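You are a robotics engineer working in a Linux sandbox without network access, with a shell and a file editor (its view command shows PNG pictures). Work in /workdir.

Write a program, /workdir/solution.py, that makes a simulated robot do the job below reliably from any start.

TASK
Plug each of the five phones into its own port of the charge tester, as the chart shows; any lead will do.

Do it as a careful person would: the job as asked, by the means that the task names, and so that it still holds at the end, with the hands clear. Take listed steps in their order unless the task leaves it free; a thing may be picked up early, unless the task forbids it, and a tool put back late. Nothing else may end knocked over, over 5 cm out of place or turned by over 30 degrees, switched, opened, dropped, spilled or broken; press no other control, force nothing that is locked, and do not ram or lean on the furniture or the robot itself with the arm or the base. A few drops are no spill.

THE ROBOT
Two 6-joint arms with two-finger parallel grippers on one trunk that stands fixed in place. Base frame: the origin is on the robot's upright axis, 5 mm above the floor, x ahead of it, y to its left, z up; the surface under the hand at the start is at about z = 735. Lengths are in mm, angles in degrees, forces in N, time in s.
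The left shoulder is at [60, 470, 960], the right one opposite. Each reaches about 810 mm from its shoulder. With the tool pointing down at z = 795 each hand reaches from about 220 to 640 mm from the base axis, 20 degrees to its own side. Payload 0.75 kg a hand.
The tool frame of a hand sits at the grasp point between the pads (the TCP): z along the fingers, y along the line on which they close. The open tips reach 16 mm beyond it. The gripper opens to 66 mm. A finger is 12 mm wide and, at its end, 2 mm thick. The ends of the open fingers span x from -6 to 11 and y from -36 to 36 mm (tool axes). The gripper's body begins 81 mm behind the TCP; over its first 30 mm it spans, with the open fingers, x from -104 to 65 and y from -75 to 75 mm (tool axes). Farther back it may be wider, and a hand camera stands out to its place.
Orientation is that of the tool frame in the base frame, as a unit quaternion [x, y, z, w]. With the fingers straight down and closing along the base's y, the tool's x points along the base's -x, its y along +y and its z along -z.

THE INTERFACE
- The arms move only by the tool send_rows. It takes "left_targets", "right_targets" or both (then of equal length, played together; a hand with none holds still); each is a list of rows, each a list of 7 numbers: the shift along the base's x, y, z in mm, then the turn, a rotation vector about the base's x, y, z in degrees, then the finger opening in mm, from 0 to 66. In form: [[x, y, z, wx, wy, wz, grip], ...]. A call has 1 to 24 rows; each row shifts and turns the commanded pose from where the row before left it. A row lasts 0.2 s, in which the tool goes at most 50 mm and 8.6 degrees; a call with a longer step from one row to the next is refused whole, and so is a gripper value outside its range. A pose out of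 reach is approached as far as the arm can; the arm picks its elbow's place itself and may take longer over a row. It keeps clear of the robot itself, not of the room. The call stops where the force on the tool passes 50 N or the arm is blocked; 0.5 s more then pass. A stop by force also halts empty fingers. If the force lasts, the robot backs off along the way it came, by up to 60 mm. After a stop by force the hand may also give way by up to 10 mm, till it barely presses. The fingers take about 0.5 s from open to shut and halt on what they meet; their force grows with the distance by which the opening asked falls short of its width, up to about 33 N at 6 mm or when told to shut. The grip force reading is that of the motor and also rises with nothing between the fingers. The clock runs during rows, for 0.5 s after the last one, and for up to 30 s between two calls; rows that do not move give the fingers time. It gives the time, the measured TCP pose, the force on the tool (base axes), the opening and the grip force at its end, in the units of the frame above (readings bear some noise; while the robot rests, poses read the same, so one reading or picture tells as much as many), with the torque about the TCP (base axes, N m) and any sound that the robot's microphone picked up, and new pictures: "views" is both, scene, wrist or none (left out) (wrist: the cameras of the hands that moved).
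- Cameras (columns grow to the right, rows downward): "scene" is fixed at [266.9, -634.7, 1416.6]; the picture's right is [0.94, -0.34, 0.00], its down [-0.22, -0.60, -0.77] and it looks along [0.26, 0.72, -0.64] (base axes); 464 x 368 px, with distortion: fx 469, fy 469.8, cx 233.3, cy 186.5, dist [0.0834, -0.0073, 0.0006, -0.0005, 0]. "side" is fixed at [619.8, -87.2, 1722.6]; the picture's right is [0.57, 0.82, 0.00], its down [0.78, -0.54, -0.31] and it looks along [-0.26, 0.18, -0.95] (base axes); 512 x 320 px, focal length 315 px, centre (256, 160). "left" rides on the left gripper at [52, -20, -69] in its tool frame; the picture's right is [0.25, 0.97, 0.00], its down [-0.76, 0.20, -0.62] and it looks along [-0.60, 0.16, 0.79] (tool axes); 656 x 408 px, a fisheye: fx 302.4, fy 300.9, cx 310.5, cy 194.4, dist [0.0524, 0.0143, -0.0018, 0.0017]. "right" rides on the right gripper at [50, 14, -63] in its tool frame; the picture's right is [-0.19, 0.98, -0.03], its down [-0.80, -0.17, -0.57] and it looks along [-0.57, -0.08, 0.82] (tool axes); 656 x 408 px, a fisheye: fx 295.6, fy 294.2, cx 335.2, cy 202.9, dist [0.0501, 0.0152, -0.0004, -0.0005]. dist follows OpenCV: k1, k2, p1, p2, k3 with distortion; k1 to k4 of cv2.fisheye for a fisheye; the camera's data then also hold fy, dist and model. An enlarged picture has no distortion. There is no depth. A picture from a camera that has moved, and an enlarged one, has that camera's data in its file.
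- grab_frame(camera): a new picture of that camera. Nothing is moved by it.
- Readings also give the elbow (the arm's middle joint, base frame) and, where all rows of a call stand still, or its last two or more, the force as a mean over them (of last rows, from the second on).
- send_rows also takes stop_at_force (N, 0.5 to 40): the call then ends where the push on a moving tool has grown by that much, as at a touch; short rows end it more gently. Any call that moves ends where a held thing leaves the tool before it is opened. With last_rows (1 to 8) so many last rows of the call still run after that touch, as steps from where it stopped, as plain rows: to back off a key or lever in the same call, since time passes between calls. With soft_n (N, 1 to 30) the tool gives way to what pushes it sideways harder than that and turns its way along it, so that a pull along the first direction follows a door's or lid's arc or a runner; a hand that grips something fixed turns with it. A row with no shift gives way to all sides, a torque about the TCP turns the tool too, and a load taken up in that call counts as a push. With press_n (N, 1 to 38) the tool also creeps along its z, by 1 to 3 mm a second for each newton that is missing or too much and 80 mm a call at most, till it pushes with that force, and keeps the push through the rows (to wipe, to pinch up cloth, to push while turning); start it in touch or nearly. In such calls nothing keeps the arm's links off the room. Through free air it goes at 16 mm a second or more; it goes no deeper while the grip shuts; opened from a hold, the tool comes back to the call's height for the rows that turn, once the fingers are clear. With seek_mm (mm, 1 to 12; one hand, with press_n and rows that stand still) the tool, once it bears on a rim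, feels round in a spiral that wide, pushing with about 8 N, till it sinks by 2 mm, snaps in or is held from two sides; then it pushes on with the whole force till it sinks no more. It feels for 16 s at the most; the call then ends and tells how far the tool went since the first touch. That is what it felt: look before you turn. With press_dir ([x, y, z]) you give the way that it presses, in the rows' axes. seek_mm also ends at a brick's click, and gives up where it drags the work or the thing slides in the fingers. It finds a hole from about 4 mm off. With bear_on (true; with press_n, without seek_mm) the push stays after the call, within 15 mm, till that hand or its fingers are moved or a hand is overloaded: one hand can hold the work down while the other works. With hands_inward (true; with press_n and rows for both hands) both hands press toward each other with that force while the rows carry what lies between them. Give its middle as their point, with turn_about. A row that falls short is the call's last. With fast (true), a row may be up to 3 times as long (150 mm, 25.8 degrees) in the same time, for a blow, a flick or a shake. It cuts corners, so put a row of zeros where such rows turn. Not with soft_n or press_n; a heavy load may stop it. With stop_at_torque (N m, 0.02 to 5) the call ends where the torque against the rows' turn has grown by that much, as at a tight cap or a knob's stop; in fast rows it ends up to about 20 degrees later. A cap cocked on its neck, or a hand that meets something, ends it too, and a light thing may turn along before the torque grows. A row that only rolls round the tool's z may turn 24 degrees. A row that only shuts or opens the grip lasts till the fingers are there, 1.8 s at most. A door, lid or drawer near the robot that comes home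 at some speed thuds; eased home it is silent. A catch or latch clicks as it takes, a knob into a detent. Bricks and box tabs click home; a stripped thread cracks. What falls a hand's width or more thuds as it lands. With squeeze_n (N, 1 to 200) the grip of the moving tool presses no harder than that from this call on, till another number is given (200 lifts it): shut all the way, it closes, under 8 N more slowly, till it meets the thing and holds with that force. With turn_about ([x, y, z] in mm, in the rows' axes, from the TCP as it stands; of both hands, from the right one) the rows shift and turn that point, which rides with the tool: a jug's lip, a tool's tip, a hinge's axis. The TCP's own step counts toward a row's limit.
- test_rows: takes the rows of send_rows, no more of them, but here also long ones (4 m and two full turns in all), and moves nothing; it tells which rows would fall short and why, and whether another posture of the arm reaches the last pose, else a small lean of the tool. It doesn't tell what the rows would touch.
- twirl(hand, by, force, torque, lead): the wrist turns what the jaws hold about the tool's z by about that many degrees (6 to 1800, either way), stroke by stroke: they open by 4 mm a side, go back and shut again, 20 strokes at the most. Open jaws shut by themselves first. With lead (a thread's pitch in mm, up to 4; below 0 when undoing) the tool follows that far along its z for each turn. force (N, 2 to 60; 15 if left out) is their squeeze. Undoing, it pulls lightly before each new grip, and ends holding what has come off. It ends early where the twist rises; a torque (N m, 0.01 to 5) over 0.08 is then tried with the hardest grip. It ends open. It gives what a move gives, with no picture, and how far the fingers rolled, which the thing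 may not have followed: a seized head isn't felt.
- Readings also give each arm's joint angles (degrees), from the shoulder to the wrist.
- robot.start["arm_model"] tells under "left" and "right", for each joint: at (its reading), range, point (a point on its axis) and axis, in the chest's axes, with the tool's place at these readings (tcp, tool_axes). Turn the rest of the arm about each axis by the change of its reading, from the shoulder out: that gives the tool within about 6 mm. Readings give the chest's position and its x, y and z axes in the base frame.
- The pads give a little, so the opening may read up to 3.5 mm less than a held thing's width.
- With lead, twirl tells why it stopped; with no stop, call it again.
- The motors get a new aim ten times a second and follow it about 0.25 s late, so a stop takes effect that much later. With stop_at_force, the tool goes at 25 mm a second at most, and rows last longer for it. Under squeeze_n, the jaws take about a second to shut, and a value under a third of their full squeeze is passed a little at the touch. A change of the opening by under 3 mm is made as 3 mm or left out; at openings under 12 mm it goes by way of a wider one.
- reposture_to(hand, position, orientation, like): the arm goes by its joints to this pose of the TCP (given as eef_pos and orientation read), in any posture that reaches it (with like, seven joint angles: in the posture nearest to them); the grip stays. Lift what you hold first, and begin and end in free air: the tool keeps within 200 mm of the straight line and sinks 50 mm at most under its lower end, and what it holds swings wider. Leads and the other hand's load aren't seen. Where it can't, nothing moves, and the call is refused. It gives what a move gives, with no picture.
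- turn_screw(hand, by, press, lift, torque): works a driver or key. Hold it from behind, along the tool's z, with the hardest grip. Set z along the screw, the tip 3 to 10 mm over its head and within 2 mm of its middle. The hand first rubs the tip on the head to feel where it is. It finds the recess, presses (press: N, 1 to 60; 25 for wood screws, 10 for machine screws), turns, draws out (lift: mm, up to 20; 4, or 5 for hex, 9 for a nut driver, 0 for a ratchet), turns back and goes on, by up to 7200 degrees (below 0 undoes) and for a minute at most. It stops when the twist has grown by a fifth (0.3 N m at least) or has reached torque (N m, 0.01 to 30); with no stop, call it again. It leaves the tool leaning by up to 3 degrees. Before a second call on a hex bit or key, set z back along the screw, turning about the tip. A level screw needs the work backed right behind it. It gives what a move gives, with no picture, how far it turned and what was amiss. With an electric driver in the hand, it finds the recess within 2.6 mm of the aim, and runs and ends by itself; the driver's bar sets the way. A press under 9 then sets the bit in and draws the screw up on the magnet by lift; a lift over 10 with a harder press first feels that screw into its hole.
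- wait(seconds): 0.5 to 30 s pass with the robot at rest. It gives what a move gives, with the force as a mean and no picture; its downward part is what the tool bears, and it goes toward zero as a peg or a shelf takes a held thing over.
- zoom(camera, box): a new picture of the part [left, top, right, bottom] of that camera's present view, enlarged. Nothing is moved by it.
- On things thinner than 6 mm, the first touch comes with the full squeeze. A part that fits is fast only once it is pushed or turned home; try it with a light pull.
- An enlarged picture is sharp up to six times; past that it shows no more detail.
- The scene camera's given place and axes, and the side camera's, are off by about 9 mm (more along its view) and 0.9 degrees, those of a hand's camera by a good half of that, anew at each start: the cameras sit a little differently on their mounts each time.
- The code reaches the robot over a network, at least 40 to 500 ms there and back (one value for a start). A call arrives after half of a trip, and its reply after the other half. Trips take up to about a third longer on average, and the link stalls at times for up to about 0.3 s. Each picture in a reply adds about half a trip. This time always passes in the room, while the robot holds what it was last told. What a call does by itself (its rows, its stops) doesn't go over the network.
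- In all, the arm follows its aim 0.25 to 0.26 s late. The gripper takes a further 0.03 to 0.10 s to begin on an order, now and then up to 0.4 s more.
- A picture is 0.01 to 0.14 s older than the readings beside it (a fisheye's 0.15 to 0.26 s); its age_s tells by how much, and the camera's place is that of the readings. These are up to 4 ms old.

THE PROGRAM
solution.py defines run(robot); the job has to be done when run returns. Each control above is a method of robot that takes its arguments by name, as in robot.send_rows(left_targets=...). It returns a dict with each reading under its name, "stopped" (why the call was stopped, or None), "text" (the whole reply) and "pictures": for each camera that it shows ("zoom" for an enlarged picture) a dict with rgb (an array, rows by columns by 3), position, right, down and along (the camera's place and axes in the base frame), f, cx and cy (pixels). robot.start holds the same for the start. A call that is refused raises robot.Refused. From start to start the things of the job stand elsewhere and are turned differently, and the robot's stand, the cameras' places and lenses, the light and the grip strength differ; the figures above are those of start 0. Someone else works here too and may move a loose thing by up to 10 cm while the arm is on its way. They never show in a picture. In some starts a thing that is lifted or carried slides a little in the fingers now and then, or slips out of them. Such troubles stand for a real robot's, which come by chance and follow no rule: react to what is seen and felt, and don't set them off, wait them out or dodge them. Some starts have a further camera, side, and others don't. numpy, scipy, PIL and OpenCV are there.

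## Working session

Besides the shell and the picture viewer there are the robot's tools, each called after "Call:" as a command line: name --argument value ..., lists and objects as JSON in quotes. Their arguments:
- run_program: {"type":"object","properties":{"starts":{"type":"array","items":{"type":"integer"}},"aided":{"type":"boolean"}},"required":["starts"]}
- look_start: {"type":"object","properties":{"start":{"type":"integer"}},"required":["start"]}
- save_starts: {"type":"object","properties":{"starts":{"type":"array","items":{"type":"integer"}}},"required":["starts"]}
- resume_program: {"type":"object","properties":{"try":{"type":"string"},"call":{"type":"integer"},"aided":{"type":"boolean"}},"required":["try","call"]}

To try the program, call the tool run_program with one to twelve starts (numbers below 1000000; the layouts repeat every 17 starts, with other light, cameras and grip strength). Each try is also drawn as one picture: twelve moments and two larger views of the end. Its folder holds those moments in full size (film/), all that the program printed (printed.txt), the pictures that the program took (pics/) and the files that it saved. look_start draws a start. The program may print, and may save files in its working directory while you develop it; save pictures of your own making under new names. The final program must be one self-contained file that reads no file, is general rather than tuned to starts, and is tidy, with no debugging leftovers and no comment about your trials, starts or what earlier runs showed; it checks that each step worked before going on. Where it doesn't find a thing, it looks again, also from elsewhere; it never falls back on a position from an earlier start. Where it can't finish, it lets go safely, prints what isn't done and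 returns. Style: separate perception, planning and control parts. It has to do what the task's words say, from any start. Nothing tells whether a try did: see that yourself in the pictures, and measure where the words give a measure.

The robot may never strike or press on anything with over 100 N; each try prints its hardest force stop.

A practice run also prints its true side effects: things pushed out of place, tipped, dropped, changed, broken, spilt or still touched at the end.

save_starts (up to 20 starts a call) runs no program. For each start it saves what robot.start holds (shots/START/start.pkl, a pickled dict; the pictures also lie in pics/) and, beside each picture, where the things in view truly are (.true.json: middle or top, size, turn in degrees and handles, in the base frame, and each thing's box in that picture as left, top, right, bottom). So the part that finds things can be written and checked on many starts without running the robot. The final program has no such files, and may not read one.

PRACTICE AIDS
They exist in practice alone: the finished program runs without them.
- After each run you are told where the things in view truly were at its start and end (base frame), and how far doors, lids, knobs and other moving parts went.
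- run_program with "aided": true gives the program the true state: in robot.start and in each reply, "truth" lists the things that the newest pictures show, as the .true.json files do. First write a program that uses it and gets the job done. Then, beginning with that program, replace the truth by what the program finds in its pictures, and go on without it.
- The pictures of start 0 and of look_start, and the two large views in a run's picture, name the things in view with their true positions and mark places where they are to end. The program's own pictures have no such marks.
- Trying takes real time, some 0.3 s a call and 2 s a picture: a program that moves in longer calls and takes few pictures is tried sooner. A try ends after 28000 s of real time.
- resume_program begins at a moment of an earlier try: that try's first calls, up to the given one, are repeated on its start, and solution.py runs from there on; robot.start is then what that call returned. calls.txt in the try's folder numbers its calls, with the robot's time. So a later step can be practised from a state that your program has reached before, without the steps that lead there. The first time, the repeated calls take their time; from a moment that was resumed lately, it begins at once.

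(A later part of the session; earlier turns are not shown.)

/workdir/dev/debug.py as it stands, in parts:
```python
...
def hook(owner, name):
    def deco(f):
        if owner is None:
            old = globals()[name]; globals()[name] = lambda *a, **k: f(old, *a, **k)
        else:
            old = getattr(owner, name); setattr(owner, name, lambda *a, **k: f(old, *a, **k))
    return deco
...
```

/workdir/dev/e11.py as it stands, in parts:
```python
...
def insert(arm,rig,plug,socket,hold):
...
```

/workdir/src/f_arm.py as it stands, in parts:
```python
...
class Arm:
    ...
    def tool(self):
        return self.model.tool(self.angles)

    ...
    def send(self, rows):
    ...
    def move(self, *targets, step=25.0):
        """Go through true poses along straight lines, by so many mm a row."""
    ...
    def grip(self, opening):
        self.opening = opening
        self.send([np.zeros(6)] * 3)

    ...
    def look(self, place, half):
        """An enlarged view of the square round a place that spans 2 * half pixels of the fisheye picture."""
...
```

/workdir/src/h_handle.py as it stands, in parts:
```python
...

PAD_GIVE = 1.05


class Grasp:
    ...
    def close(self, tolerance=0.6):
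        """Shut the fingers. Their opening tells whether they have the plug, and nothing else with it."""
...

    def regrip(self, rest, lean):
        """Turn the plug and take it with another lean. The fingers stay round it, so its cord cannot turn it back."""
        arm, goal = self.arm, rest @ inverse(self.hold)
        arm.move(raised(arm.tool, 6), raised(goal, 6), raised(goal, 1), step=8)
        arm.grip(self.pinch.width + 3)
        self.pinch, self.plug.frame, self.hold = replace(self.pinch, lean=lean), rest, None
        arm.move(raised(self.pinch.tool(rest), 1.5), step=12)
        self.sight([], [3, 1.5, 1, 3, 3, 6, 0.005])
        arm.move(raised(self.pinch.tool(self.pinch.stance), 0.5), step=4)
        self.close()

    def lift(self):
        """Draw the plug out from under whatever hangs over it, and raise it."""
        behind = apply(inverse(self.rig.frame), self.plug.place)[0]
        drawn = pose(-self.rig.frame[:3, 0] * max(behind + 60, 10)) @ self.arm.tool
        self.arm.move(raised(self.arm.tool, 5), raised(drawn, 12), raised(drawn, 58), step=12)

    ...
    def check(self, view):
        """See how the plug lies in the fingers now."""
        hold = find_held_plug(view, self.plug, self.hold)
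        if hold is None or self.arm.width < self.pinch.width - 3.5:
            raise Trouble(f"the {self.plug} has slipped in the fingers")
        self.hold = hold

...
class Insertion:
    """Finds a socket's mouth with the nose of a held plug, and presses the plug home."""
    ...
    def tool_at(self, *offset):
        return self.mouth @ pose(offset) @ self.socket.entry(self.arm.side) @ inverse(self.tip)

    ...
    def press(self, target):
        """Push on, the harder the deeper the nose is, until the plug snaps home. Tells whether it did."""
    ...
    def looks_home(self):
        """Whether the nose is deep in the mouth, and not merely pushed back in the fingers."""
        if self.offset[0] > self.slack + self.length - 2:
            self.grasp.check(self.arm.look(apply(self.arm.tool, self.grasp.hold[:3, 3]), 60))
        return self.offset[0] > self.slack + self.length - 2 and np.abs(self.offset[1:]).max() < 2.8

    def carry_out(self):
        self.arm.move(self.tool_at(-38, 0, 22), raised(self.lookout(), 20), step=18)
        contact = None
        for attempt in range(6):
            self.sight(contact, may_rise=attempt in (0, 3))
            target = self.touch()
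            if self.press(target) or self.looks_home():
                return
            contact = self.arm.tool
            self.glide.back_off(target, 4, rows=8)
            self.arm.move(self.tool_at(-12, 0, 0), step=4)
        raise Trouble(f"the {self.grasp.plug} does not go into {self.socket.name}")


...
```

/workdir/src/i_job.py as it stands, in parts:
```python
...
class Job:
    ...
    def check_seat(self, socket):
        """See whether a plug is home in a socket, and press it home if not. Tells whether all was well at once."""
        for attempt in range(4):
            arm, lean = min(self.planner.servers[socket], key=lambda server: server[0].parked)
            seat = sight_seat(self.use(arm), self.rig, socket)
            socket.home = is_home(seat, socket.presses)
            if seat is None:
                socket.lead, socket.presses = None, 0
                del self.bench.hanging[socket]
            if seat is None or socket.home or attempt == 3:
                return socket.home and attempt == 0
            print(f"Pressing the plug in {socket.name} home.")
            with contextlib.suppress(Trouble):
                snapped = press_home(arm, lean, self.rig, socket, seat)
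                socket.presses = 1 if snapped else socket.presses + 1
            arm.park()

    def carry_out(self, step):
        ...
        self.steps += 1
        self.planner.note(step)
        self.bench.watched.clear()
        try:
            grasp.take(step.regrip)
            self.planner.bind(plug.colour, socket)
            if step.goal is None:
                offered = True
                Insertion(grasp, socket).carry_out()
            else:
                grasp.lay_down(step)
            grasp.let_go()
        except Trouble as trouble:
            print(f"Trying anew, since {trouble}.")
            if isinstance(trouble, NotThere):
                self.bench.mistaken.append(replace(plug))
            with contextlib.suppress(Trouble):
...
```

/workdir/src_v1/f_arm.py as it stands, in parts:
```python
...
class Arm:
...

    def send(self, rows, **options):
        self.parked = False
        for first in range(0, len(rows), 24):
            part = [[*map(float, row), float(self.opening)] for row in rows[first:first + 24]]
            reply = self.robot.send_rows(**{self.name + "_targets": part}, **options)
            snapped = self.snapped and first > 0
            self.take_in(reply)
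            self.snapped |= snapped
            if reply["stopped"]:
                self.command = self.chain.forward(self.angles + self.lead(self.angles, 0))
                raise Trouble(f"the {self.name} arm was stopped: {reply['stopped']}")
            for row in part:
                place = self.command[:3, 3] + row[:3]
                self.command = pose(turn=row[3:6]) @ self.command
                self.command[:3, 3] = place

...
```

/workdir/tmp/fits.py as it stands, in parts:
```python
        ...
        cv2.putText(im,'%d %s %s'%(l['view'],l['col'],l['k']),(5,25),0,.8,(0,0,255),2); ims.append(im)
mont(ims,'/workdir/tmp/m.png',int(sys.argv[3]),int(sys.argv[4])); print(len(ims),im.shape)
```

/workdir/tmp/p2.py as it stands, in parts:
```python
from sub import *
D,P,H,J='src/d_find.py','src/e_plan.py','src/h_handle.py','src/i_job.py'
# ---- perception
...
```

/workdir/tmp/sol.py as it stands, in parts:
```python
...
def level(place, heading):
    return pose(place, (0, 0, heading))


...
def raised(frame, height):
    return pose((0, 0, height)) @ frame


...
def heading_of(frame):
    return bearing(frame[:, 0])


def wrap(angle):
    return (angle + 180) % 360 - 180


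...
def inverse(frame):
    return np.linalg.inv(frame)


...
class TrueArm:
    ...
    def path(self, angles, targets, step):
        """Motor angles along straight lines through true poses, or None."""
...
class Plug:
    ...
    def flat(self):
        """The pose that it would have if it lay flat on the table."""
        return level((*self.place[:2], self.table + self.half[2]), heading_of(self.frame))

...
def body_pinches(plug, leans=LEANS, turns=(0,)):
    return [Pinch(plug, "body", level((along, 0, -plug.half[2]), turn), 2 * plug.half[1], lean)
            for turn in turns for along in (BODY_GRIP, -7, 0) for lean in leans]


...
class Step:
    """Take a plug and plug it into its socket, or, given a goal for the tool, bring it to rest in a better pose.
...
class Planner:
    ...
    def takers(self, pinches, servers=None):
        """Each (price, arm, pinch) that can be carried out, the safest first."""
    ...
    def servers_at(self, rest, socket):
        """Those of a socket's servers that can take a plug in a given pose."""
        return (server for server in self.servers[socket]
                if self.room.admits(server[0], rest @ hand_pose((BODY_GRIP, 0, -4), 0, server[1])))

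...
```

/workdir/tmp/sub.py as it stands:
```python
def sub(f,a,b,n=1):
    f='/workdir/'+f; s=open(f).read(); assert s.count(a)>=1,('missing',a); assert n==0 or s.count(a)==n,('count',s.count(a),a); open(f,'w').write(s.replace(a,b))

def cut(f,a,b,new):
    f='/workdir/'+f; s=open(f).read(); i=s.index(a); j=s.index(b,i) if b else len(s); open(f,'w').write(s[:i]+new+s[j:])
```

```bash
cd /workdir && cat src/f_arm.py && cat mk.sh && cat tmp/brief.sh && cat tmp/sub.py && cat dev/debug.py dev/e12.py
```

```text
# ======================================================================================================================
# Control: one arm with its gripper and camera
# ======================================================================================================================

def camera_pose(picture):
    frame = pose(picture["position"])
    frame[:3, :3] = Rotation.from_matrix(np.array([picture[key] for key in ("right", "down", "along")]).T).as_matrix()
    return frame


class Arm:
    """Moves a tool to true poses, making up for the sag and the friction of the soft joints."""
    STIFFNESS = np.radians([66, 265, 227, 78, 37, 10.4])
    FRICTION = np.array([0.135, 0.2, 0.48, 0.3, 0.26, 0.28])
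    FRICTION_BY_LOAD = np.array([0, 0.08, 0, 0, 0, 0])
    SAG_BY_LOAD = np.array([0, 0.145, 0.15, 0.8, 0.3, 0])

    def __init__(self, robot, name):
        self.robot, self.name, self.side = robot, name, 1 if name == "left" else -1
        self.chain = Chain(robot.start["arm_model"][name], np.round(robot.start["chest position"]))
        self.model, self.heard = TrueArm(self.chain), ""
        self.take_in(robot.start)
        self.command, self.opening, self.parked = self.reading, 66.0, False
        self.learnt = np.zeros((2, 6))
        self.lens = robot.grab_frame(camera=name)["pictures"][name]
        self.given_mount = self.mount = inverse(self.reading) @ camera_pose(self.lens)

    def take_in(self, reply):
        """Note the readings; the pose refines the joint angles, which are rounded coarsely."""
        self.reading = pose(reply[self.name + "_eef_pos"])
        self.reading[:3, :3] = Rotation.from_quat(reply[self.name + "_orientation"]).as_matrix()
        angles = np.array(reply[self.name + "_joint angles"])[Chain.JOINTS]
        self.angles = self.refined(angles, self.reading)
        self.width = reply[self.name + "_gripper_width"]
        self.force = np.linalg.norm(reply[self.name + "_contact_force"])
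        self.heard += "".join(line for line in reply["text"].splitlines() if line.startswith("heard"))

    def refined(self, angles, *readings):
        trust = len(readings) / np.repeat([0.12, 0.06], 3) ** 2
        error = np.mean([difference(reading, self.chain.forward(angles)) for reading in readings], 0)
        jacobian = self.chain.jacobian(angles)
        weighted = jacobian.T * trust
        return angles + np.linalg.solve(weighted @ jacobian + np.eye(6) / 0.03 ** 2, weighted @ error)

    @property
    def tool(self):
        return self.model.tool(self.angles)

    @property
    def aim(self):
        """The joint angles that the motors are told to hold."""
        aim = self.chain.solve(self.command, self.angles)
        return self.angles if aim is None else aim

    def lead(self, angles, direction):
        """How far each motor's aim has to lie ahead of its joint while that moves in a given direction."""
        load = self.chain.weight(angles)
        friction = self.FRICTION + self.FRICTION_BY_LOAD * np.abs(load) + self.learnt[1]
        return direction * friction - self.SAG_BY_LOAD * load + self.learnt[0]

    def give_up(self, reason):
        """The robot has dropped its command and holds the arm where it is."""
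        self.command = self.chain.forward(self.angles + self.lead(self.angles, 0))
        raise Stopped(f"the {self.name} arm {reason}")

    def order(self, control, **arguments):
        try:
            reply = control(**arguments)
        except self.robot.Refused as refusal:
            raise Trouble(f"the {self.name} arm refused to move: {refusal}") from refusal
        self.take_in(reply)
        if reply["stopped"]:
            self.give_up(f"was {reply['stopped']}")

    def send(self, rows):
        self.parked = False
        for first in range(0, len(rows), 24):
            part = [[*map(float, row), float(self.opening)] for row in rows[first:first + 24]]
            self.order(self.robot.send_rows, **{self.name + "_targets": part})
            for row in part:
                place = self.command[:3, 3] + row[:3]
                self.command = pose(turn=row[3:6]) @ self.command
                self.command[:3, 3] = place

    def drive(self, aims, rest=3):
        """Give the motors one aim after another, then let the arm settle."""
        frames = [self.command] + [self.chain.forward(aim) for aim in aims]
        rows = []
        for before, after in zip(frames, frames[1:]):
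            row = difference(after, before)
            count = int(max(np.linalg.norm(row[:3]) / 45, np.linalg.norm(row[3:]) / 8)) + 1
            rows += [row / count] * count
        self.send(rows + [np.zeros(6)] * rest)

    def move(self, *targets, step=25.0):
        """Go through true poses along straight lines, by so many mm a row."""
        path = self.model.path(self.angles, targets, step)
        if path is None:
            raise Trouble(f"the {self.name} arm cannot reach")
        aims, lead, before = [], self.aim - self.angles, self.angles
        travel = np.zeros(6)
        for angles in path:
            change = angles - before
            travel = np.where(change * travel > 0, travel + change, change)
            lead = np.where(np.abs(travel) > 0.03, self.lead(angles, np.sign(travel)), lead)
            aims.append(angles + lead)
            before = angles
        self.drive(aims)
        if np.linalg.norm(difference(self.tool, targets[-1])) > 15:
            self.give_up("did not get where it was sent")
        miss = np.clip(path[-1] - self.angles, -0.3, 0.3) * (np.abs(travel) > 0.3)
        self.learnt += 0.15 * np.array([miss, miss * np.sign(travel)])

    def grip(self, opening):
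        self.opening = opening
        self.send([np.zeros(6)] * 3)

    def park(self):
        """Rise, go aside and tell the robot the commanded pose afresh, since rows can only shift it."""
        rest = pose((340, self.side * 380, 1040)) @ DOWN
        self.send([(-5, self.side * 5, 25, 0, 0, 0)] * int(np.ceil((900 - self.tool[2, 3]) / 25)))
        if self.model.path(self.angles, [rest], 35):
            self.move(rest, step=35)
        self.order(self.robot.reposture_to, hand=self.name, position=rest[:3, 3].tolist(), orientation=[0, 1, 0, 0],
                   like=self.robot.start[self.name + "_joint angles"])
        self.command, self.parked = rest, True

    def look(self, place, half):
        """An enlarged view of the square round a place that spans 2 * half pixels of the fisheye picture."""
        x, y, z = apply(inverse(self.tool @ self.mount), place)
        angle = np.arctan2(np.hypot(x, y), z)
        bent = angle * np.polyval([*self.lens["dist"][::-1], 1], angle ** 2) * unit(np.array([x, y]))
        middle = bent * (self.lens["f"], self.lens["fy"]) + (self.lens["cx"], self.lens["cy"])
        u, v = (int(n) for n in np.clip(middle, half, np.array(self.lens["rgb"].shape[1::-1]) - half))
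        picture = self.robot.zoom(camera=self.name, box=[u - half, v - half, u + half, v + half])["pictures"]["zoom"]
        self.angles = self.refined(self.angles, camera_pose(picture) @ inverse(self.given_mount))
        return View(picture, self.tool @ self.mount, self.tool, self.width)


class Glide:
    """Advances a tool along a line. No joint rests or turns back on the way, so its friction stays taken up, and
    what the tool is off at one halt can be made up for on the way to the next."""
    LEAST_RATE = np.array([0.012, 0.015, 0.025, 0.04, 0.04, 0.04])
    MOST_LAG = 6.6

    def __init__(self, arm, way, spot=CORNER):
        self.arm, self.way, self.spot = arm, np.array(way, float), spot
        self.trim, self.push = np.zeros(6), np.zeros(6)

    def solve(self, target, distance):
        angles = self.arm.model.solve(pose(self.way * distance) @ target, self.arm.angles, room=-1)
        if angles is None:
            raise Trouble(f"the {self.arm.name} arm cannot reach")
        return angles

    def run(self, target, distance, direction, rows, push):
        goal = self.solve(target, distance) + self.extra * min(distance, 0)
        aims = np.linspace(self.goal + self.push, goal + push, rows + 1)[1:]
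        self.push = 0
        self.arm.drive(aims + self.arm.lead(goal, direction * self.signs) + self.trim)
        self.goal, self.push = goal, push

    def back_off(self, target, distance, rows=4):
        """Take up a place so far short of a pose."""
        rates = self.solve(target, 0) - self.solve(target, -1)
        self.signs = np.where(rates < 0, -1, 1)
        self.extra = self.signs * np.maximum(self.LEAST_RATE - np.abs(rates), 0)
        self.goal = self.arm.angles
        self.run(target, -distance, -1, rows, 0)

    def advance(self, target, distance, rows=4, force=0):
        """Go on to so far beyond a pose, and push with a force (N) on what is met there."""
        torque = np.degrees(self.arm.chain.jacobian(self.arm.angles, self.spot)[:3]).T @ self.way * force / 1000
        self.run(target, distance, 1, rows, np.clip(torque / Arm.STIFFNESS, -self.MOST_LAG, self.MOST_LAG))

    def correct(self, share):
        self.trim += share * (self.goal - self.arm.angles)


#!/bin/bash
cd /workdir
if [ -z "$1" ]; then cat src/[a-z]_*.py > solution.py; else cat src/[a-y]_*.py dev/debug.py dev/$1.py > solution.py; fi
python3 -m py_compile solution.py && wc -l solution.py
#!/bin/bash
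for r in "$@"; do echo "== $r"; grep -h -E "^STEP|anew|RESULT|Pressing|Error|Trouble|heard|^calls" /workdir/runs/$r/printed.txt | sed -E 's/STEP //; s/(Trying|Looking) anew, since( the)?/ !/; s/ lean / l/; s/ cost / $/; s/ \[16. 16.\]//; s/body@-3/b/; s/the commanded pose is now.*//; s/arm was stopped in row//; s/Pressing the plug in/ P/; s/c[0-9]+ v/v/; s/the phone for port/ph/; s/^(RESULT.*sweeps [0-9]+).*/\1/; s/ (wide|slim) 0\./-\1./; s/-wide/-w/; s/-slim/-s/; s/ -> REST/>/; s/ -> phone />ph/; s/ -> port />p/' | cut -c1-${W:-100}; done
def sub(f,a,b,n=1):
    f='/workdir/'+f; s=open(f).read(); assert s.count(a)>=1,('missing',a); assert n==0 or s.count(a)==n,('count',s.count(a),a); open(f,'w').write(s.replace(a,b))

def cut(f,a,b,new):
    f='/workdir/'+f; s=open(f).read(); i=s.index(a); j=s.index(b,i) if b else len(s); open(f,'w').write(s[:i]+new+s[j:])


# ---- debugging layer
import pickle, time, traceback, sys
np.set_printoptions(precision=2, suppress=True, linewidth=220)
LOG = []
def nview(): return sum(l['kind'] == 'view' for l in LOG)
def truth_near(p):
    T=[t for t in SPY.truth or [] if 'plug' in t['name']]
    if not T: return ''
    t=min(T,key=lambda t:np.linalg.norm(np.array(t['centre'])-p)); return t['name'][:4],t['centre'],t['yaw']+90,t['tilt']
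def hook(owner, name):
    def deco(f):
        if owner is None:
            old = globals()[name]; globals()[name] = lambda *a, **k: f(old, *a, **k)
        else:
            old = getattr(owner, name); setattr(owner, name, lambda *a, **k: f(old, *a, **k))
    return deco
@hook(Arm, 'send')
def _(old, self, rows, **k):
    try: return old(self, rows, **k)
    finally: LOG.append(dict(kind='send', h=self.name, q=self.angles.copy(), aim=self.aim, width=self.width, F=SPY.last[self.name + '_contact_force'], M=SPY.last[self.name + '_wrist_torque'], ins=SPY.ins is not None, call=SPY.calls))
@hook(Arm, 'look')
def _(old, self, place, half):
    v = old(self, place, half); v.index = nview()
    LOG.append(dict(kind='view', h=self.name, q=self.angles.copy(), png=cv2.imencode('.jpg', v.rgb.astype(np.uint8), [cv2.IMWRITE_JPEG_QUALITY, 97, cv2.IMWRITE_JPEG_SAMPLING_FACTOR, cv2.IMWRITE_JPEG_SAMPLING_FACTOR_444])[1], f=v.focal, c=v.centre,
                    camera=v.camera, tool=v.tool, width=self.width, tag=sys._getframe(2).f_code.co_name, truth=SPY.truth, place=np.array(place), index=v.index, call=SPY.calls))
    return v
def logfit(what, v, plug, frame, **k): LOG.append(dict(kind='fit', what=what, view=v.index, k=plug.kind.name, col=plug.colour, frame=frame.copy(), scale=plug.scale, **k))
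def rel(a, b): return difference(inverse(a) @ b, np.eye(4))
@hook(None, 'find_plugs')
def _(old, v, *a):
    P = old(v, *a)
    for p in P: logfit('top', v, p, p.frame, text='%s %.2f' % (p.colour[:3], p.merit), merit=p.merit)
    print('  top', v.index, ' '.join('%s-%s%s:%.2f' % (p.colour[:3], p.kind.name[0], '!' * int(p.frame[2, 2] < 0.95), p.merit) for p in P)); return P
@hook(None, 'fit_plug')
def _(old, views, plug, frame, spread):
    fit = old(views, plug, frame, spread); SPY.fits.append(fit)
    return fit
@hook(None, 'find_lying_plug')
def _(old, views, plug, spread):
    SPY.fits = []; f = old(views, plug, spread); q = max(f.quality for f in SPY.fits)
    logfit('lying', views[-1], plug, plug.frame if f is None else f, text='%.2f' % q, q=q, prior=plug.frame); print('   lying', views[-1].index, 'q %.2f/%d' % (q, len(SPY.fits)), None if f is None else rel(plug.frame, f))
    return f
@hook(None, 'find_held_plug')
def _(old, v, plug, hold):
    SPY.fits = []; h = old(v, plug, hold); q = max(f.quality for f in SPY.fits)
    logfit('held', v, plug, v.tool @ (hold if h is None else h), prior=v.tool @ hold, text='%.2f' % q, q=q)
    print('   held', v.index, 'q %.2f/%d' % (q, len(SPY.fits)), None if h is None else rel(hold, h), truth_near(v.tool[:3, 3])); return h
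@hook(None, 'find_seated_plug')
def _(old, v, socket, scale):
    seat = old(v, socket, scale); back = pose((-socket.kind.plug.half[0] * scale, 0, 0)); home = socket.frame @ back
    logfit('seated', v, Plug(socket.kind, str(socket.lead), home, scale), socket.frame @ seat @ back if seat is not None else home, home=home, socket=socket.frame)
    print('   seat', v.index, socket.name, None if seat is None else difference(seat, np.eye(4)), is_home(seat, socket.presses)); return seat
@hook(None, 'find_stray_plug')
def _(old, views, socket, scale):
    SPY.fits = []; seat = old(views, socket, scale); f = max(SPY.fits, key=lambda f: f.quality)
    for v in views: logfit('stray', v, Plug(socket.kind, str(socket.lead), f.frame, scale), f.frame, socket=socket.frame)
    print('   stray', views[0].index, 'q %.2f' % f.quality, None if seat is None else difference(seat, np.eye(4))); return seat
@hook(Grasp, 'land')
def _(old, g):
    try: old(g)
    finally: print('   landed %.1f' % (apply(g.arm.tool, CORNER)[2] - g.rig.table), 'miss', (inverse(g.plug.frame)[:3, :3] @ (apply(g.arm.tool, CORNER) - apply(g.pinch.landing, CORNER)))[:2], 'plug z %.1f' % (g.plug.place[2] - g.plug.half[2] - g.rig.table))
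@hook(Grasp, 'close')
def _(old, g, **k):
    try: old(g, **k)
    finally: print('   width', g.arm.width, 'excess %.2f' % (g.arm.width + PAD_GIVE - g.pinch.width))
@hook(Insertion, 'locate')
def _(old, s, v, *a):
    m = s.mouth.copy(); r = old(s, v, *a); print('   mouth', v.index, r, rel(m, s.mouth)[:3]); return r
@hook(Insertion, 'touch')
def _(old, s):
    SPY.ins = s; SPY.trail = []; t = old(s); print('   touch aim', (inverse(s.mouth) @ t @ s.tip)[1:3, 3], ' '.join(SPY.trail)); SPY.trail = []; return t
@hook(Insertion, 'press')
def _(old, s, *a):
    SPY.ins = s; SPY.trail = []; r = None
    try: r = old(s, *a); return r
    finally: print('   press', r, ' '.join(SPY.trail)); SPY.ins = None
@hook(Glide, 'advance')
def _(old, g, *a, **k):
    old(g, *a, **k)
    if SPY.ins: SPY.trail.append(('%dN' % k['force'] if k.get('force') else '') + '(%.1f %.1f %.1f)' % tuple(SPY.ins.offset) + '*' * ('snap' in SPY.last['text']))
@hook(Job, 'carry_out')
def _(old, job, s):
    p = s.pinch; SPY.ins = None
    R = lambda F: '(%d,%d,%d)' % (*apply(inverse(job.rig.frame), F[:3, 3])[:2], wrap(heading_of(F) - heading_of(job.rig.frame)))
    print('STEP', job.steps, 'c%d v%d' % (SPY.calls, nview()), str(p.plug)[:-5], '%.2f' % p.plug.merit + '!' * int(p.plug.frame[2, 2] < 0.95), R(p.plug.frame), s.arm.name[0], '%s@%d' % (p.part, p.spot[0, 3]), 'lean', p.lean, p.gaps.round(), 'cost %.1f' % s.cost, '->',
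          s.socket.name.replace('the phone for port', 'phone') + (' VIA%s l%d' % (R(s.regrip[0]), s.regrip[1]) if s.regrip else '') if s.rest is None else 'REST' + R(s.rest))
    b = job.bench
    LOG.append(dict(kind='step', n=job.steps, marks=b.marks.astype(np.float32), hanging={job.rig.sockets.index(k): v for k, v in b.hanging.items()}, leads=[k.lead for k in job.rig.sockets],
                    plugs=[dict(k=q.kind.name, colour=q.colour, frame=q.frame, scale=q.scale, merit=q.merit, cord=q.cord, marks=q.marks.astype(np.float32)) for q in b.loose_plugs()],
                    arrow=[(p.plug.flat @ p.spot)[:3, 3], s.socket.frame[:3, 3] if s.goal is None else apply(s.goal, CORNER)], moves=dict(job.planner.moves)))
    old(job, s)
class Spy:
    def __init__(s, robot): s.robot = robot; s.start = robot.start; s.Refused = robot.Refused; s.truth = robot.start.get('truth'); s.last = robot.start; s.calls = 0; s.ins = None; s.fits = []
    def __getattr__(s, name):
        def call(**k):
            r = getattr(s.robot, name)(**k); s.calls += 1
            if r.get('truth'): s.truth = r['truth']
            if 'left_eef_pos' in r: s.last = r
            extra = [l for l in r['text'].split('\n') if name not in ('zoom', 'grab_frame') and not l.startswith(('t:', 'left_', 'right_', 'chest', 'stops so')) and 'joints allow' not in l and (l != 'heard: snap' or s.ins is None or r['stopped'])]
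            if extra: print('   [call %d]' % s.calls, extra)
            return r
        return call
def run(robot):
    global SPY
    SPY = Spy(robot); t = time.time()
    try: body(SPY)
    except Exception: traceback.print_exc(file=sys.stdout)
    finally: pickle.dump(({k: v for k, v in robot.start.items() if k != 'pictures'}, LOG), open('log.pkl', 'wb'))
    print('calls', SPY.calls, 'real %.0f cpu %.0f sim %.0f' % (time.time() - t, time.process_time(), SPY.last['t']))
    print(' ' * 3000)
def body(robot):
    arms=[Arm(robot,'left'),Arm(robot,'right')]
    for a in arms: a.park()
    job=Job(arms); rig=job.rig
    print('rig',rig.values[:7],'table %.1f'%rig.table,'chart',[int(apply(inverse(rig.frame),p.frame[:3,3])[1]) for _,p in job.pairs])
    LOG.append(dict(kind='rig',values=rig.values,errors=[a.model.errors for a in arms],mounts=[a.mount for a in arms]))
    job.finish()
    for a in arms: a.park()
    print('RESULT empty',[s.name for s in rig.sockets if not s.home],'steps',job.steps,'sweeps',job.sweeps,[(a.lead,b.lead) for a,b in job.pairs])
```

```bash
cd /workdir && cp -r src src_v5 && W=100 tmp/brief.sh 022_start130 022_start133 022_start134
```

```text
== 022_start130
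0 v45 purple-s.55 (-52,-228,-79) r b l22 $0.1>ph3
1 v52 purple-w.49 (-5,-169,-38) r cord@-59 l12 $1.8>(-31,-193,-47)
2 v54 green-s.57 (-34,-59,6) r b l28 $3.1>ph5
3 v59 green-w.55 (-90,1,41) r b l22 $1.4>p5
4 v65 purple-w.55 (-28,-199,-51) r body@-7 l28 $2.8>p3
5 v71 white-w.43 (-84,273,35) l b l42 [16. 12.] $5.9>(-190,-14,-68)
6 v77 white-s.37 (-74,236,34) l cord@-75 l12 $1.8>(-133,256,41)
 ! a finger did not get down beside the white slim plug.
7 v81 blue-s.57 (-131,113,-11) l cord@-130 l12 $5.0>(-131,162,-11)
8 v83 white-s.35 (-73,237,36) l cord@-43 l25 $3.0>(-127,199,24)
9 v84 white-s.38 (-122,188,29) l b l34 $1.8>ph2
 P ph 2 home.
10 v90 black-s.56 (-77,25,-2) r b l45 $2.6>ph4
 P ph 4 home.
11 v97 black-w.59 (-63,72,-33) r b l28 $1.5>p4
12 v102 blue-s.58 (-183,130,-9) l body@0 l45 [ 3. 16.] $3.8>ph1
 P ph 1 home.
 P ph 1 home.
 P ph 1 home.
13 v110 blue-w.64 (-182,133,-38) r b l16 [14. 16.] $1.7>p1
14 v122 white-w.53 (-142,37,-117) r body@0 l-20 $13.1>p2 VIA(-142,37,-81) l28
 ! white wide plug is not where it seemed to be.
15 v126 white-w.41 (-140,33,-96) r body@0 l22 [13. 16.] $11.9>p2
RESULT empty [] steps 19 sweeps 2
calls 680 real 1973 cpu 235 sim 1468
== 022_start133
0 v41 purple-s.57 (-65,-185,31) r b l16 $0.2>ph3
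1 v46 green-s.63 (-59,-105,-41) r b l28 $1.5>ph5
2 v52 green-w.69 (-52,9,18) r b l28 [ 6. 16.] $2.4>p5
3 v57 purple-w.63 (-78,-151,24) r body@-7 l22 [11. 16.] $4.9>p3
   [call 216] ['heard: snap', 'stopped in row 7 (right hand): the force on the tool passed its limit
4 v64 white-s.51 (-15,220,-5) l b l22 $5.3>(-78,333,48)
5 v68 blue-s.61 (-142,133,3) l body@-7 l28 [ 7. 16.] $1.3>ph1
 ! a finger did not get down beside the blue slim plug.
6 v71 blue-s.60 (-140,129,2) l body@-7 l22 [ 9. 16.] $3.4>ph1
7 v77 black-w.58 (-84,85,56) r b l22 $7.0>(-50,-98,-19)
8 v82 blue-w.61 (-42,125,-52) l b l34 $4.4>(-50,249,15)
9 v86 black-s.47 (-60,35,-1) l b l28 $0.8>ph4
10 v91 black-w.53 (-75,-106,-32) r b l28 $1.4>p4
11 v96 white-s.53 (-72,329,42) l b l28 $9.5>ph2
12 v101 blue-w.63 (-44,249,28) l body@-7 l45 $9.2>p1
 ! blue wide plug is not where it seemed to be.
13 v111 blue-w.46 (-41,245,26) l cord@-139 l12 $16.9>(-69,254,26)
 ! fingers closed to 0.0 mm on the blue wide plug.
14 v119 blue-w.56 (-42,241,17) l cord@-165 l0 $7.0>(-60,261,17)
 ! fingers closed to 0.0 mm on the blue wide plug.
15 v122 blue-w.51 (-41,240,22) l cord@-114 l25 $3.4>(-79,252,22)
 ! fingers closed to 0.0 mm on the blue wide plug.
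16 v125 blue-w.51 (-41,240,21) l cord@-114 l38 $6.4>(-79,252,21)
 ! fingers closed to 0.0 mm on the blue wide plug.
17 v128 blue-w.52 (-41,240,21) l cord@-129 l12 $7.9>(-69,249,21)
 ! fingers closed to 0.0 mm on the blue wide plug.
18 v131 blue-w.52 (-41,240,21) l cord@-129 l0 $11.0>(-69,249,21)
 ! fingers closed to 0.0 mm on the blue wide plug.
19 v133 blue-w.60 (-45,240,18) l body@-7 l40 [-7. -7.] $22.2>p1
 ! blue wide plug is not where it seemed to be.
20 v138 blue-w.52 (-41,239,17) l cord@-148 l38 $26.6>(-58,251,17)
21 v145 blue-w.43 (-53,230,7) l body@0 l34 $10.9>p1
   [call 615] ['heard: pop']
 P ph 3 home.
25 v181 white-w.32 (-28,313,1) l cord@-91 l12 $19.5>(-36,260,1)
26 v183 white-w.58 (-19,285,11) l cord@-135 l0 $31.2>(-64,243,11)
27 v186 white-w.51 (-70,296,30) l cord@-51 l25 $12.9>(-127,263,36)
28 v189 white-w.56 (-127,352,75) l b l22 $9.9>(-120,-2,-76)
29 v192 white-w.53 (-131,18,-99) r b l8 $3.4>p2 VIA(-131,18,-69) l16
30 v223 black-s.31! (9,-365,51) r b l22 [16.  7.] $9.9>(-190,129,97)
 ! black slim plug lies otherwise than it seemed to.
31 v226 black-s.33! (9,-366,58) r b l10 [16.  5.] $12.8>(-190,129,99)
 ! black slim plug is not where it seemed to be.
32 v230 black-s.25! (9,-366,58) r b l34 [16.  5.] $17.5>(-190,141,101)
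 ! black slim plug is not where it seemed to be.
RESULT empty ['ph 1', 'the phone for port 4'] steps 33 sweeps 12
calls 973 real 3471 cpu 1023 sim 2667
== 022_start134
0 v40 purple-s.56 (-53,-169,-21) r b l28 $0.3>ph3
1 v45 white-w.57 (-46,305,0) l b l10 $3.4>(-50,343,16)
2 v49 white-s.48 (-48,235,27) l b l22 $0.4>ph2
3 v54 blue-s.59 (-93,129,91) l body@0 l28 [16.  4.] $2.7>ph1
4 v60 purple-w.60 (-36,-129,-28) l b l34 $4.0>(-64,-184,-45)
5 v65 green-s.59 (-124,-97,2) l cord@-98 l12 [16. 13.] $5.9>(-137,-81,2)
6 v66 green-s.63 (-142,-82,3) r body@0 l34 [16.  3.] $5.3>ph5
7 v71 green-w.70 (-109,-10,-42) l body@0 l22 [ 7. 16.] $2.2>p5
8 v79 blue-w.56 (-6,199,39) l cord@-43 l0 $5.1>(-36,182,32)
9 v84 black-s.49 (-116,-83,-42) l cord@-51 l12 $4.8>(-129,-17,-28)
10 v87 black-w.51 (-36,71,5) l b l22 $5.0>(-78,19,-31)
11 v91 blue-w.68 (-12,175,11) l b l28 $1.6>p1
12 v96 white-w.52 (-38,346,2) l b l16 $3.0>p2
13 v102 black-s.49 (-148,-34,-50) l cord@-51 l0 $5.8>(-152,14,-40)
14 v103 black-s.56 (-162,4,-54) l body@0 l22 [ 8. 16.] $1.2>ph4
15 v108 black-w.62 (-86,26,-31) l b l22 $1.4>p4
16 v115 purple-w.53 (-6,-145,-17) r cord@-76 l25 $18.8>(-69,-158,-20)
 ! right  4 (right hand): the held thing left the tool; 
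17 v118 purple-w.55 (-6,-145,-18) r cord@-115 l12 [16.  8.] $18.9>(-56,-109,-18)
 ! a finger did not get down beside the purple wide plug.
18 v128 purple-w.54 (-6,-145,-18) l cord@-138 l12 $11.3>(-57,-110,-18)
19 v129 purple-w.63 (-83,-86,-2) l b l28 [11. 16.] $4.1>p3
RESULT empty [] steps 23 sweeps 2
calls 624 real 1996 cpu 290 sim 1422
```

```bash
cd /workdir && awk '/^STEP 9 /,/^STEP 14 /' runs/022_start130/printed.txt | grep -v "^  top" | cut -c1-260
```

```text
STEP 9 c342 v84 white slim 0.38 (-122,188,29) l body@-3 lean 34 [16. 16.] cost 1.8 -> phone 2
   lying 84 q 0.62/1 [-0.05 -0.57 -0.36  1.81  0.52  0.61]
   lying 85 q 0.59/82 [-0.48  0.    0.26 -0.71 -0.35 -0.16]
   landed -0.1 miss [0.41 2.17] plug z -0.1
   width 10.6 excess -0.06
   held 86 q 0.67/1 [ 0.62 -0.05 -0.71  0.18 -0.    0.6 ] ('slim', [597.0, 95.0, 779.0], -12.0, 90)
   mouth 86 True [-0.   -0.17  0.37]
   touch aim [-0. -0.] (-7.7 0.6 -0.4) (-3.2 -1.0 0.7) (0.3 -1.2 0.1)
   press True 3N(0.7 -1.0 0.1) 8N(5.1 0.2 0.6)* (5.1 -0.3 0.2)
   seat 87 the phone for port 2 [-1.09  0.5   0.    0.02 -0.09 -4.07] False
Pressing the plug in the phone for port 2 home.
   width 10.6 excess -0.06
   [call 376] ['stopped in row 6 (left hand): the force on the tool passed its limit at 50 N (the readings are from after the stop); the commanded pose is now the measured one']
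   press False 3N(5.6 -0.2 -0.1) 8N(6.8 -0.1 -0.4) 8N(6.8 -0.1 -0.4) 12N(7.4 -0.2 -0.1) (10.8 -0.7 -0.4)
   seat 88 the phone for port 2 [-0.99  0.14 -0.04  0.03  0.33 -0.4 ] True
STEP 10 c389 v90 black slim 0.56 (-77,25,-2) r body@-3 lean 45 [16. 16.] cost 2.6 -> phone 4
   lying 90 q 0.62/1 [ 1.02 -0.39 -0.65  1.79 -1.36  0.4 ]
   lying 91 q 0.61/82 [ 0.3   0.07 -0.12 -0.67  1.23 -0.35]
   landed -0.3 miss [-0.53 -0.33] plug z -0.8
   width 10.6 excess -0.06
   held 92 q 0.60/1 [ 0.95 -0.15 -0.06  0.1  -0.29  0.21] ('slim', [565.0, -46.0, 783.0], -11.0, 91)
   mouth 92 False [-0.  0.  0.]
   mouth 93 True [ 0.   -0.37  0.76]
   touch aim [0. 0.] (-8.2 -1.8 0.4) (-3.6 1.9 -0.4) (1.4 -0.5 -0.9)
   press True 3N(3.3 -0.2 -1.0) 3N(4.1 -0.0 -1.1) 8N(4.3 0.3 -1.0) 13N(8.2 -0.0 -0.8)* (8.5 -0.4 -1.0)
   seat 94 the phone for port 4 [ 0.4  -0.18 -0.43 -0.46 -4.06  6.25] False
Pressing the plug in the phone for port 4 home.
   width 10.7 excess 0.04
   press False 3N(7.7 -0.3 0.1) 8N(7.9 0.6 -0.2) 13N(8.2 0.8 -0.3) 18N(8.2 1.1 -0.2) 23N(8.1 1.3 0.1) 28N(8.3 1.6 -0.0) (8.4 0.5 -0.0)
   seat 95 the phone for port 4 [ 0.28 -0.86 -0.19 -1.69  0.45  2.78] True
STEP 11 c439 v97 black wide 0.59 (-63,72,-33) r body@-3 lean 28 [16. 16.] cost 1.5 -> port 4
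   lying 97 q 0.68/1 [ 0.84  0.26 -0.55  1.04 -0.93 -0.36]
   lying 98 q 0.58/1 [ 0.6  -0.08 -0.69  0.22  0.13  0.02]
   landed -0.4 miss [-0.22  0.3 ] plug z -1.2
   width 14.4 excess -0.00
   held 99 q 0.52/7 [ 0.36 -0.12  0.45  0.74  0.76 -0.53] ('wide', [526.0, -210.0, 780.0], -12.0, 89)
   mouth 99 True [0.   0.17 0.05]
   touch aim [0. 0.] (-9.6 0.4 -1.7) (-3.8 0.4 0.2) (0.7 0.3 -0.6)
   press True 3N(2.6 0.2 -0.8) 3N(3.2 0.3 -0.8) 8N(3.9 0.1 -0.7) 13N(7.4 -0.1 -0.5) 13N(9.7 0.2 -0.5)* (9.8 -0.3 -0.3)
   seat 100 port 4 [ 0.55  0.    0.35 -0.07 -1.88  0.81] True
STEP 12 c467 v102 blue slim 0.58 (-183,130,-9) l body@0 lean 45 [ 3. 16.] cost 3.8 -> phone 1
   lying 102 q 0.64/1 [ 0.29 -1.89 -0.15  0.26  1.92  0.7 ]
   lying 103 q 0.53/82 [-0.65 -0.03  0.08 -0.09  0.1  -0.58]
   landed -0.4 miss [-0.71 -1.37] plug z -0.0
   width 10.6 excess -0.06
   held 104 q 0.67/1 [ 0.06 -0.13 -0.58 -0.54 -2.37  0.01] ('slim', [580.0, 16.0, 778.0], -12.0, 92)
   mouth 104 True [0.   0.14 0.92]
   touch aim [-0. -0.] (-8.6 -0.3 -1.7) (-3.7 0.4 0.1) (0.2 -1.0 -0.2)
   press True 3N(0.8 -0.9 0.2) 8N(1.7 -0.7 0.1) 13N(3.2 0.1 0.4) 13N(5.9 0.2 0.3)* (5.7 -0.6 -0.0)
   seat 105 the phone for port 1 [-1.24  0.33 -0.11  0.51  0.22 -2.94] False
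Pressing the plug in the phone for port 1 home.
   width 10.9 excess 0.24
   [call 505] ['stopped in row 5 (left hand): the force on the tool passed its limit at 50 N (the readings are from after the stop); the commanded pose is now the measured one']
   press False 3N(6.2 -0.4 -0.0) 8N(6.6 -0.3 0.0) 13N(7.0 0.2 -0.3) 18N(8.4 0.3 -0.1) (8.2 -0.9 -0.5)
   seat 106 the phone for port 1 [-4.98 -0.3  -0.15 -0.23 -0.08 -0.15] False
Pressing the plug in the phone for port 1 home.
   width 10.6 excess -0.06
   [call 526] ['stopped in row 6 (left hand): the force on the tool passed its limit at 50 N (the readings are from after the stop); the commanded pose is now the measured one']
   press False 3N(3.9 0.1 0.4) 3N(5.8 -0.1 0.3) 3N(6.2 -0.2 0.2) 8N(6.8 -0.2 0.1) 13N(7.3 -0.1 -0.2) 16N(10.3 0.1 0.2) (9.9 -0.7 -0.3)
   seat 107 the phone for port 1 [-2.96  0.38 -0.16  0.18  0.22 -0.64] False
Pressing the plug in the phone for port 1 home.
   width 10.7 excess 0.04
   [call 546] ['stopped in row 3 (left hand): the force on the tool passed its limit at 50 N (the readings are from after the stop); the commanded pose is now the measured one']
   press False 3N(6.1 0.7 -0.3) 3N(6.3 -0.1 -0.5) 8N(7.4 -0.3 -0.9) 13N(7.4 0.0 -0.7) 18N(7.7 0.2 -0.5) (7.7 -1.0 -0.6)
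   seat 108 the phone for port 1 [-0.69  0.1  -0.1  -0.14  0.23 -0.1 ] True
STEP 13 c559 v110 blue wide 0.64 (-182,133,-38) r body@-3 lean 16 [14. 16.] cost 1.7 -> port 1
   lying 110 q 0.72/1 [ 0.03  1.13 -0.94  0.19  0.92 -0.68]
   lying 111 q 0.69/1 [-0.04 -0.06  0.23 -0.29 -0.64  0.15]
   landed -1.4 miss [-0.08 -1.87] plug z -0.7
   width 14.4 excess -0.00
   held 112 q 0.61/1 [ 0.34  0.02 -0.86  0.21  0.76 -0.92] ('wide', [544.0, -118.0, 782.0], -12.0, 90)
   mouth 112 True [ 0.    0.06 -0.18]
   touch aim [ 0. -0.] (-9.2 -1.7 -2.2) (-4.0 -0.9 -0.2) (0.9 0.9 -0.8)
   press True 3N(2.3 0.8 -0.9) 3N(2.4 0.7 -1.0) 8N(4.2 0.4 -1.0) 8N(5.4 0.5 -0.7) 8N(5.4 0.6 -0.8) 13N(9.7 0.7 -0.8)* (9.6 -0.2 -0.6)
   seat 113 port 1 [ 0.09  0.2  -0.2   0.13  0.4   0.78] True
STEP 14 c604 v122 white wide 0.53 (-142,37,-117) r body@0 lean -20 [16. 16.] cost 13.1 -> port 2 VIA(-142,37,-81) l28
```

```bash
cd /workdir && cat > tmp/p1.py <<'EOF'
import sys; sys.path.insert(0,'/workdir/tmp')
from sub import *
sub('src/f_arm.py','''    def send(self, rows):''','''    def send(self, rows, **options):''')
sub('src/f_arm.py','''**{self.name + "_targets": part})''','''**{self.name + "_targets": part}, **options)''')
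sub('src/f_arm.py','''    def grip(self, opening):
        self.opening = opening
        self.send([np.zeros(6)] * 3)''','''    def grip(self, opening, squeeze=200):
        self.opening = opening
        self.send([np.zeros(6)] * 3, squeeze_n=squeeze)''')
cut('src/h_handle.py','    def regrip(self','    def lift(self','''    def regrip(self, rest, lean):
        """Turn the plug, and let it swivel between slack fingers while the table keeps it level."""
        arm, goal = self.arm, rest @ inverse(self.hold)
        arm.move(raised(arm.tool, 6), raised(goal, 6), goal, step=8)
        arm.grip(0, SLACK_GRIP)
        self.pinch, self.plug.frame = replace(self.pinch, lean=lean), rest
        arm.move(self.pinch.tool(rest), step=12)
        self.close()
        self.check(arm.look(self.plug.place, 60))

''')
sub('src/h_handle.py','PAD_GIVE = 1.05\n','PAD_GIVE = 1.05\nSLACK_GRIP = 2\n')
# snap counts as pressing
sub('src/h_handle.py','''            if self.press(target) or self.looks_home():
                return
''','''            if (snapped := self.press(target)) or self.looks_home():
                return snapped
''')
sub('src/h_handle.py','''    def carry_out(self):
        self.arm.move(self.tool_at(-38''','''    def carry_out(self):
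        """Put the plug in. Tells whether it was heard to snap home."""
        self.arm.move(self.tool_at(-38''')
sub('src/i_job.py','''                Insertion(grasp, socket).carry_out()''','''                socket.presses = 2 * Insertion(grasp, socket).carry_out()''')
sub('src/i_job.py','socket.presses = 1 if snapped','socket.presses = 2 if snapped')
EOF
python3 tmp/p1.py && cat > dev/e13.py <<'EOF'
COUNT=[0]
@hook(Planner,'plugging')
def _(old,self,plug,socket):
    s=old(self,plug,socket)
    if s is None or s.regrip: return s
    lean=(-15,5)[len(self.bench.hanging)%2]
    askew = wrap(heading_of(self.rig.frame) - heading_of(plug.frame))
    rest=plug.flat@level((0,0,0),30*np.sign(askew))
    for leans in ((lean,),(5,),(12,)):
      for price,taker,pinch in self.takers(body_pinches(plug,leans)):
        for arm,l in self.servers_at(rest,socket):
            if arm is taker: return Step(s.cost,arm,pinch,socket,regrip=(rest,l))
    return s
@hook(Grasp,'regrip')
def _(old,g,*a):
    global SLACK_GRIP
    SLACK_GRIP=(2,2,1,1,4,4)[COUNT[0]%6]; COUNT[0]+=1
    print('REGRIP',SLACK_GRIP,g.pinch.lean,a[1]); old(g,*a)
EOF
cat dev/e12.py >> dev/e13.py && ./mk.sh e13 && grep -n "def hand_pose" -A8 src/*.py && grep -n "CORNER =" -B2 -A2 src/*.py
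```

```text
2329 solution.py
src/a_geometry.py:101:def hand_pose(place, heading, lean):
src/a_geometry.py-102-    """The pose of a tool whose fingers lean ahead and have their lowest corners to either side of a place."""
src/a_geometry.py-103-    return level(place, heading) @ pose(turn=(0, -lean, 0)) @ DOWN @ pose(-CORNER)
src/a_geometry.py-104-
src/a_geometry.py-105-
src/a_geometry.py-106-class Solid:
src/a_geometry.py-107-    """A convex body, given by its corners."""
src/a_geometry.py-108-
src/a_geometry.py-109-    def __init__(self, corners):
src/a_geometry.py-96-
src/a_geometry.py-97-LEVEL, DOWN = pose(), pose(turn=(0, 180, 0))
src/a_geometry.py:98:CORNER = np.array([8.0, 0, 16])
src/a_geometry.py-99-
src/a_geometry.py-100-
```

Call:
run_program --starts '[136,138]' --aided true

```text
start 136: the program ran to its end; ended at 3172 s after 1444 calls; force stops 3, the hardest at 50 N; side effects: none; picture: runs/023_start136/film.png
truly, at the start (base frame, mm): white charging lead middle [319.0, 277.0, 737.0]; wide lead plug middle [456.0, 302.0, 739.0], turned -94.0 degrees; slim lead plug middle [438.0, 237.0, 739.0], turned -87.0 degrees; blue charging lead middle [317.0, 186.0, 737.0]; wide lead plug middle [461.0, 149.0, 739.0], turned -112.0 degrees; slim lead plug middle [410.0, 138.0, 739.0], turned -96.0 degrees; black charging lead middle [287.0, 104.0, 737.0]; wide lead plug middle [417.0, 48.0, 739.0], turned -142.0 degrees; slim lead plug middle [361.0, 29.0, 739.0], turned -77.0 degrees; teal charging lead middle [318.0, -60.0, 737.0]; wide lead plug middle [410.0, 16.0, 739.0], turned -81.0 degrees; slim lead plug middle [461.0, -54.0, 739.0], turned -94.0 degrees; purple charging lead middle [324.0, -180.0, 737.0]; wide lead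 plug middle [453.0, -175.0, 739.0], turned -100.0 degrees; slim lead plug middle [453.0, -193.0, 739.0], turned -86.0 degrees; cased phone middle [597.0, -120.0, 775.0], turned -82.0 degrees
truly, at the end (base frame, mm): white charging lead middle [384.0, 158.0, 761.0]; wide lead plug middle [490.0, 35.0, 777.0], turned -83.0 degrees; slim lead plug middle [458.0, 300.0, 775.0], turned -80.0 degrees; blue charging lead middle [367.0, 135.0, 756.0]; wide lead plug middle [486.0, 67.0, 776.0], turned -83.0 degrees; slim lead plug middle [468.0, 221.0, 775.0], turned -82.0 degrees; black charging lead middle [339.0, 107.0, 748.0]; wide lead plug middle [416.0, 51.0, 739.0], turned -148.0 degrees; slim lead plug middle [478.0, 141.0, 775.0], turned -82.0 degrees; teal charging lead middle [384.0, -118.0, 756.0]; wide lead plug middle [502.0, -59.0, 776.0], turned -82.0 degrees; slim lead plug middle [516.0, -131.0, 774.0], turned -82.0 degrees; purple charging lead middle [395.0, -121.0, 758.0]; wide lead plug middle [494.0, 4.0, 777.0], turned -82.0 degrees; slim lead plug middle [527.0, -210.0, 775.0], turned -83.0 degrees; cased phone middle [539.0, 312.0, 775.0], turned -82.0 degrees

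start 138: the program ran to its end; ended at 1947 s after 936 calls; force stops 6, the hardest at 55 N; side effects: none; picture: runs/023_start138/film.png
truly, at the start (base frame, mm): white charging lead middle [310.0, 280.0, 753.0]; wide lead plug middle [469.0, 311.0, 753.0], turned -74.0 degrees; slim lead plug middle [386.0, 247.0, 753.0], turned -71.0 degrees; blue charging lead middle [338.0, 201.0, 752.0]; wide lead plug middle [465.0, 209.0, 753.0], turned -73.0 degrees; slim lead plug middle [461.0, 147.0, 753.0], turned -120.0 degrees; black charging lead middle [294.0, 34.0, 752.0]; wide lead plug middle [403.0, 110.0, 753.0], turned -65.0 degrees; slim lead plug middle [419.0, 70.0, 753.0], turned -70.0 degrees; teal charging lead middle [297.0, 43.0, 752.0]; wide lead plug middle [423.0, 1.0, 753.0], turned -114.0 degrees; slim lead plug middle [400.0, -37.0, 753.0], turned -114.0 degrees; purple charging lead middle [341.0, -71.0, 751.0]; wide lead plug middle [479.0, -90.0, 753.0], turned -110.0 degrees; slim lead plug middle [411.0, -190.0, 753.0], turned -151.0 degrees; cased phone middle [564.0, -110.0, 789.0], turned -94.0 degrees
truly, at the end (base frame, mm): white charging lead middle [408.0, 176.0, 775.0]; wide lead plug middle [488.0, 64.0, 792.0], turned -95.0 degrees; slim lead plug middle [509.0, 329.0, 789.0], turned -87.0 degrees; blue charging lead middle [397.0, 145.0, 780.0]; wide lead plug middle [489.0, 97.0, 791.0], turned -96.0 degrees; slim lead plug middle [505.0, 249.0, 789.0], turned -94.0 degrees; black charging lead middle [390.0, 102.0, 774.0]; wide lead plug middle [483.0, -1.0, 792.0], turned -95.0 degrees; slim lead plug middle [499.0, 168.0, 789.0], turned -93.0 degrees; teal charging lead middle [354.0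, -76.0, 769.0]; wide lead plug middle [481.0, -34.0, 792.0], turned -93.0 degrees; slim lead plug middle [481.0, -105.0, 789.0], turned -94.0 degrees; purple charging lead middle [366.0, -73.0, 765.0]; wide lead plug middle [486.0, 31.0, 792.0], turned -94.0 degrees; slim lead plug middle [476.0, -186.0, 789.0], turned -94.0 degrees; screenless phone middle [476.0, -421.0, 765.0], turned -113.0 degrees
```

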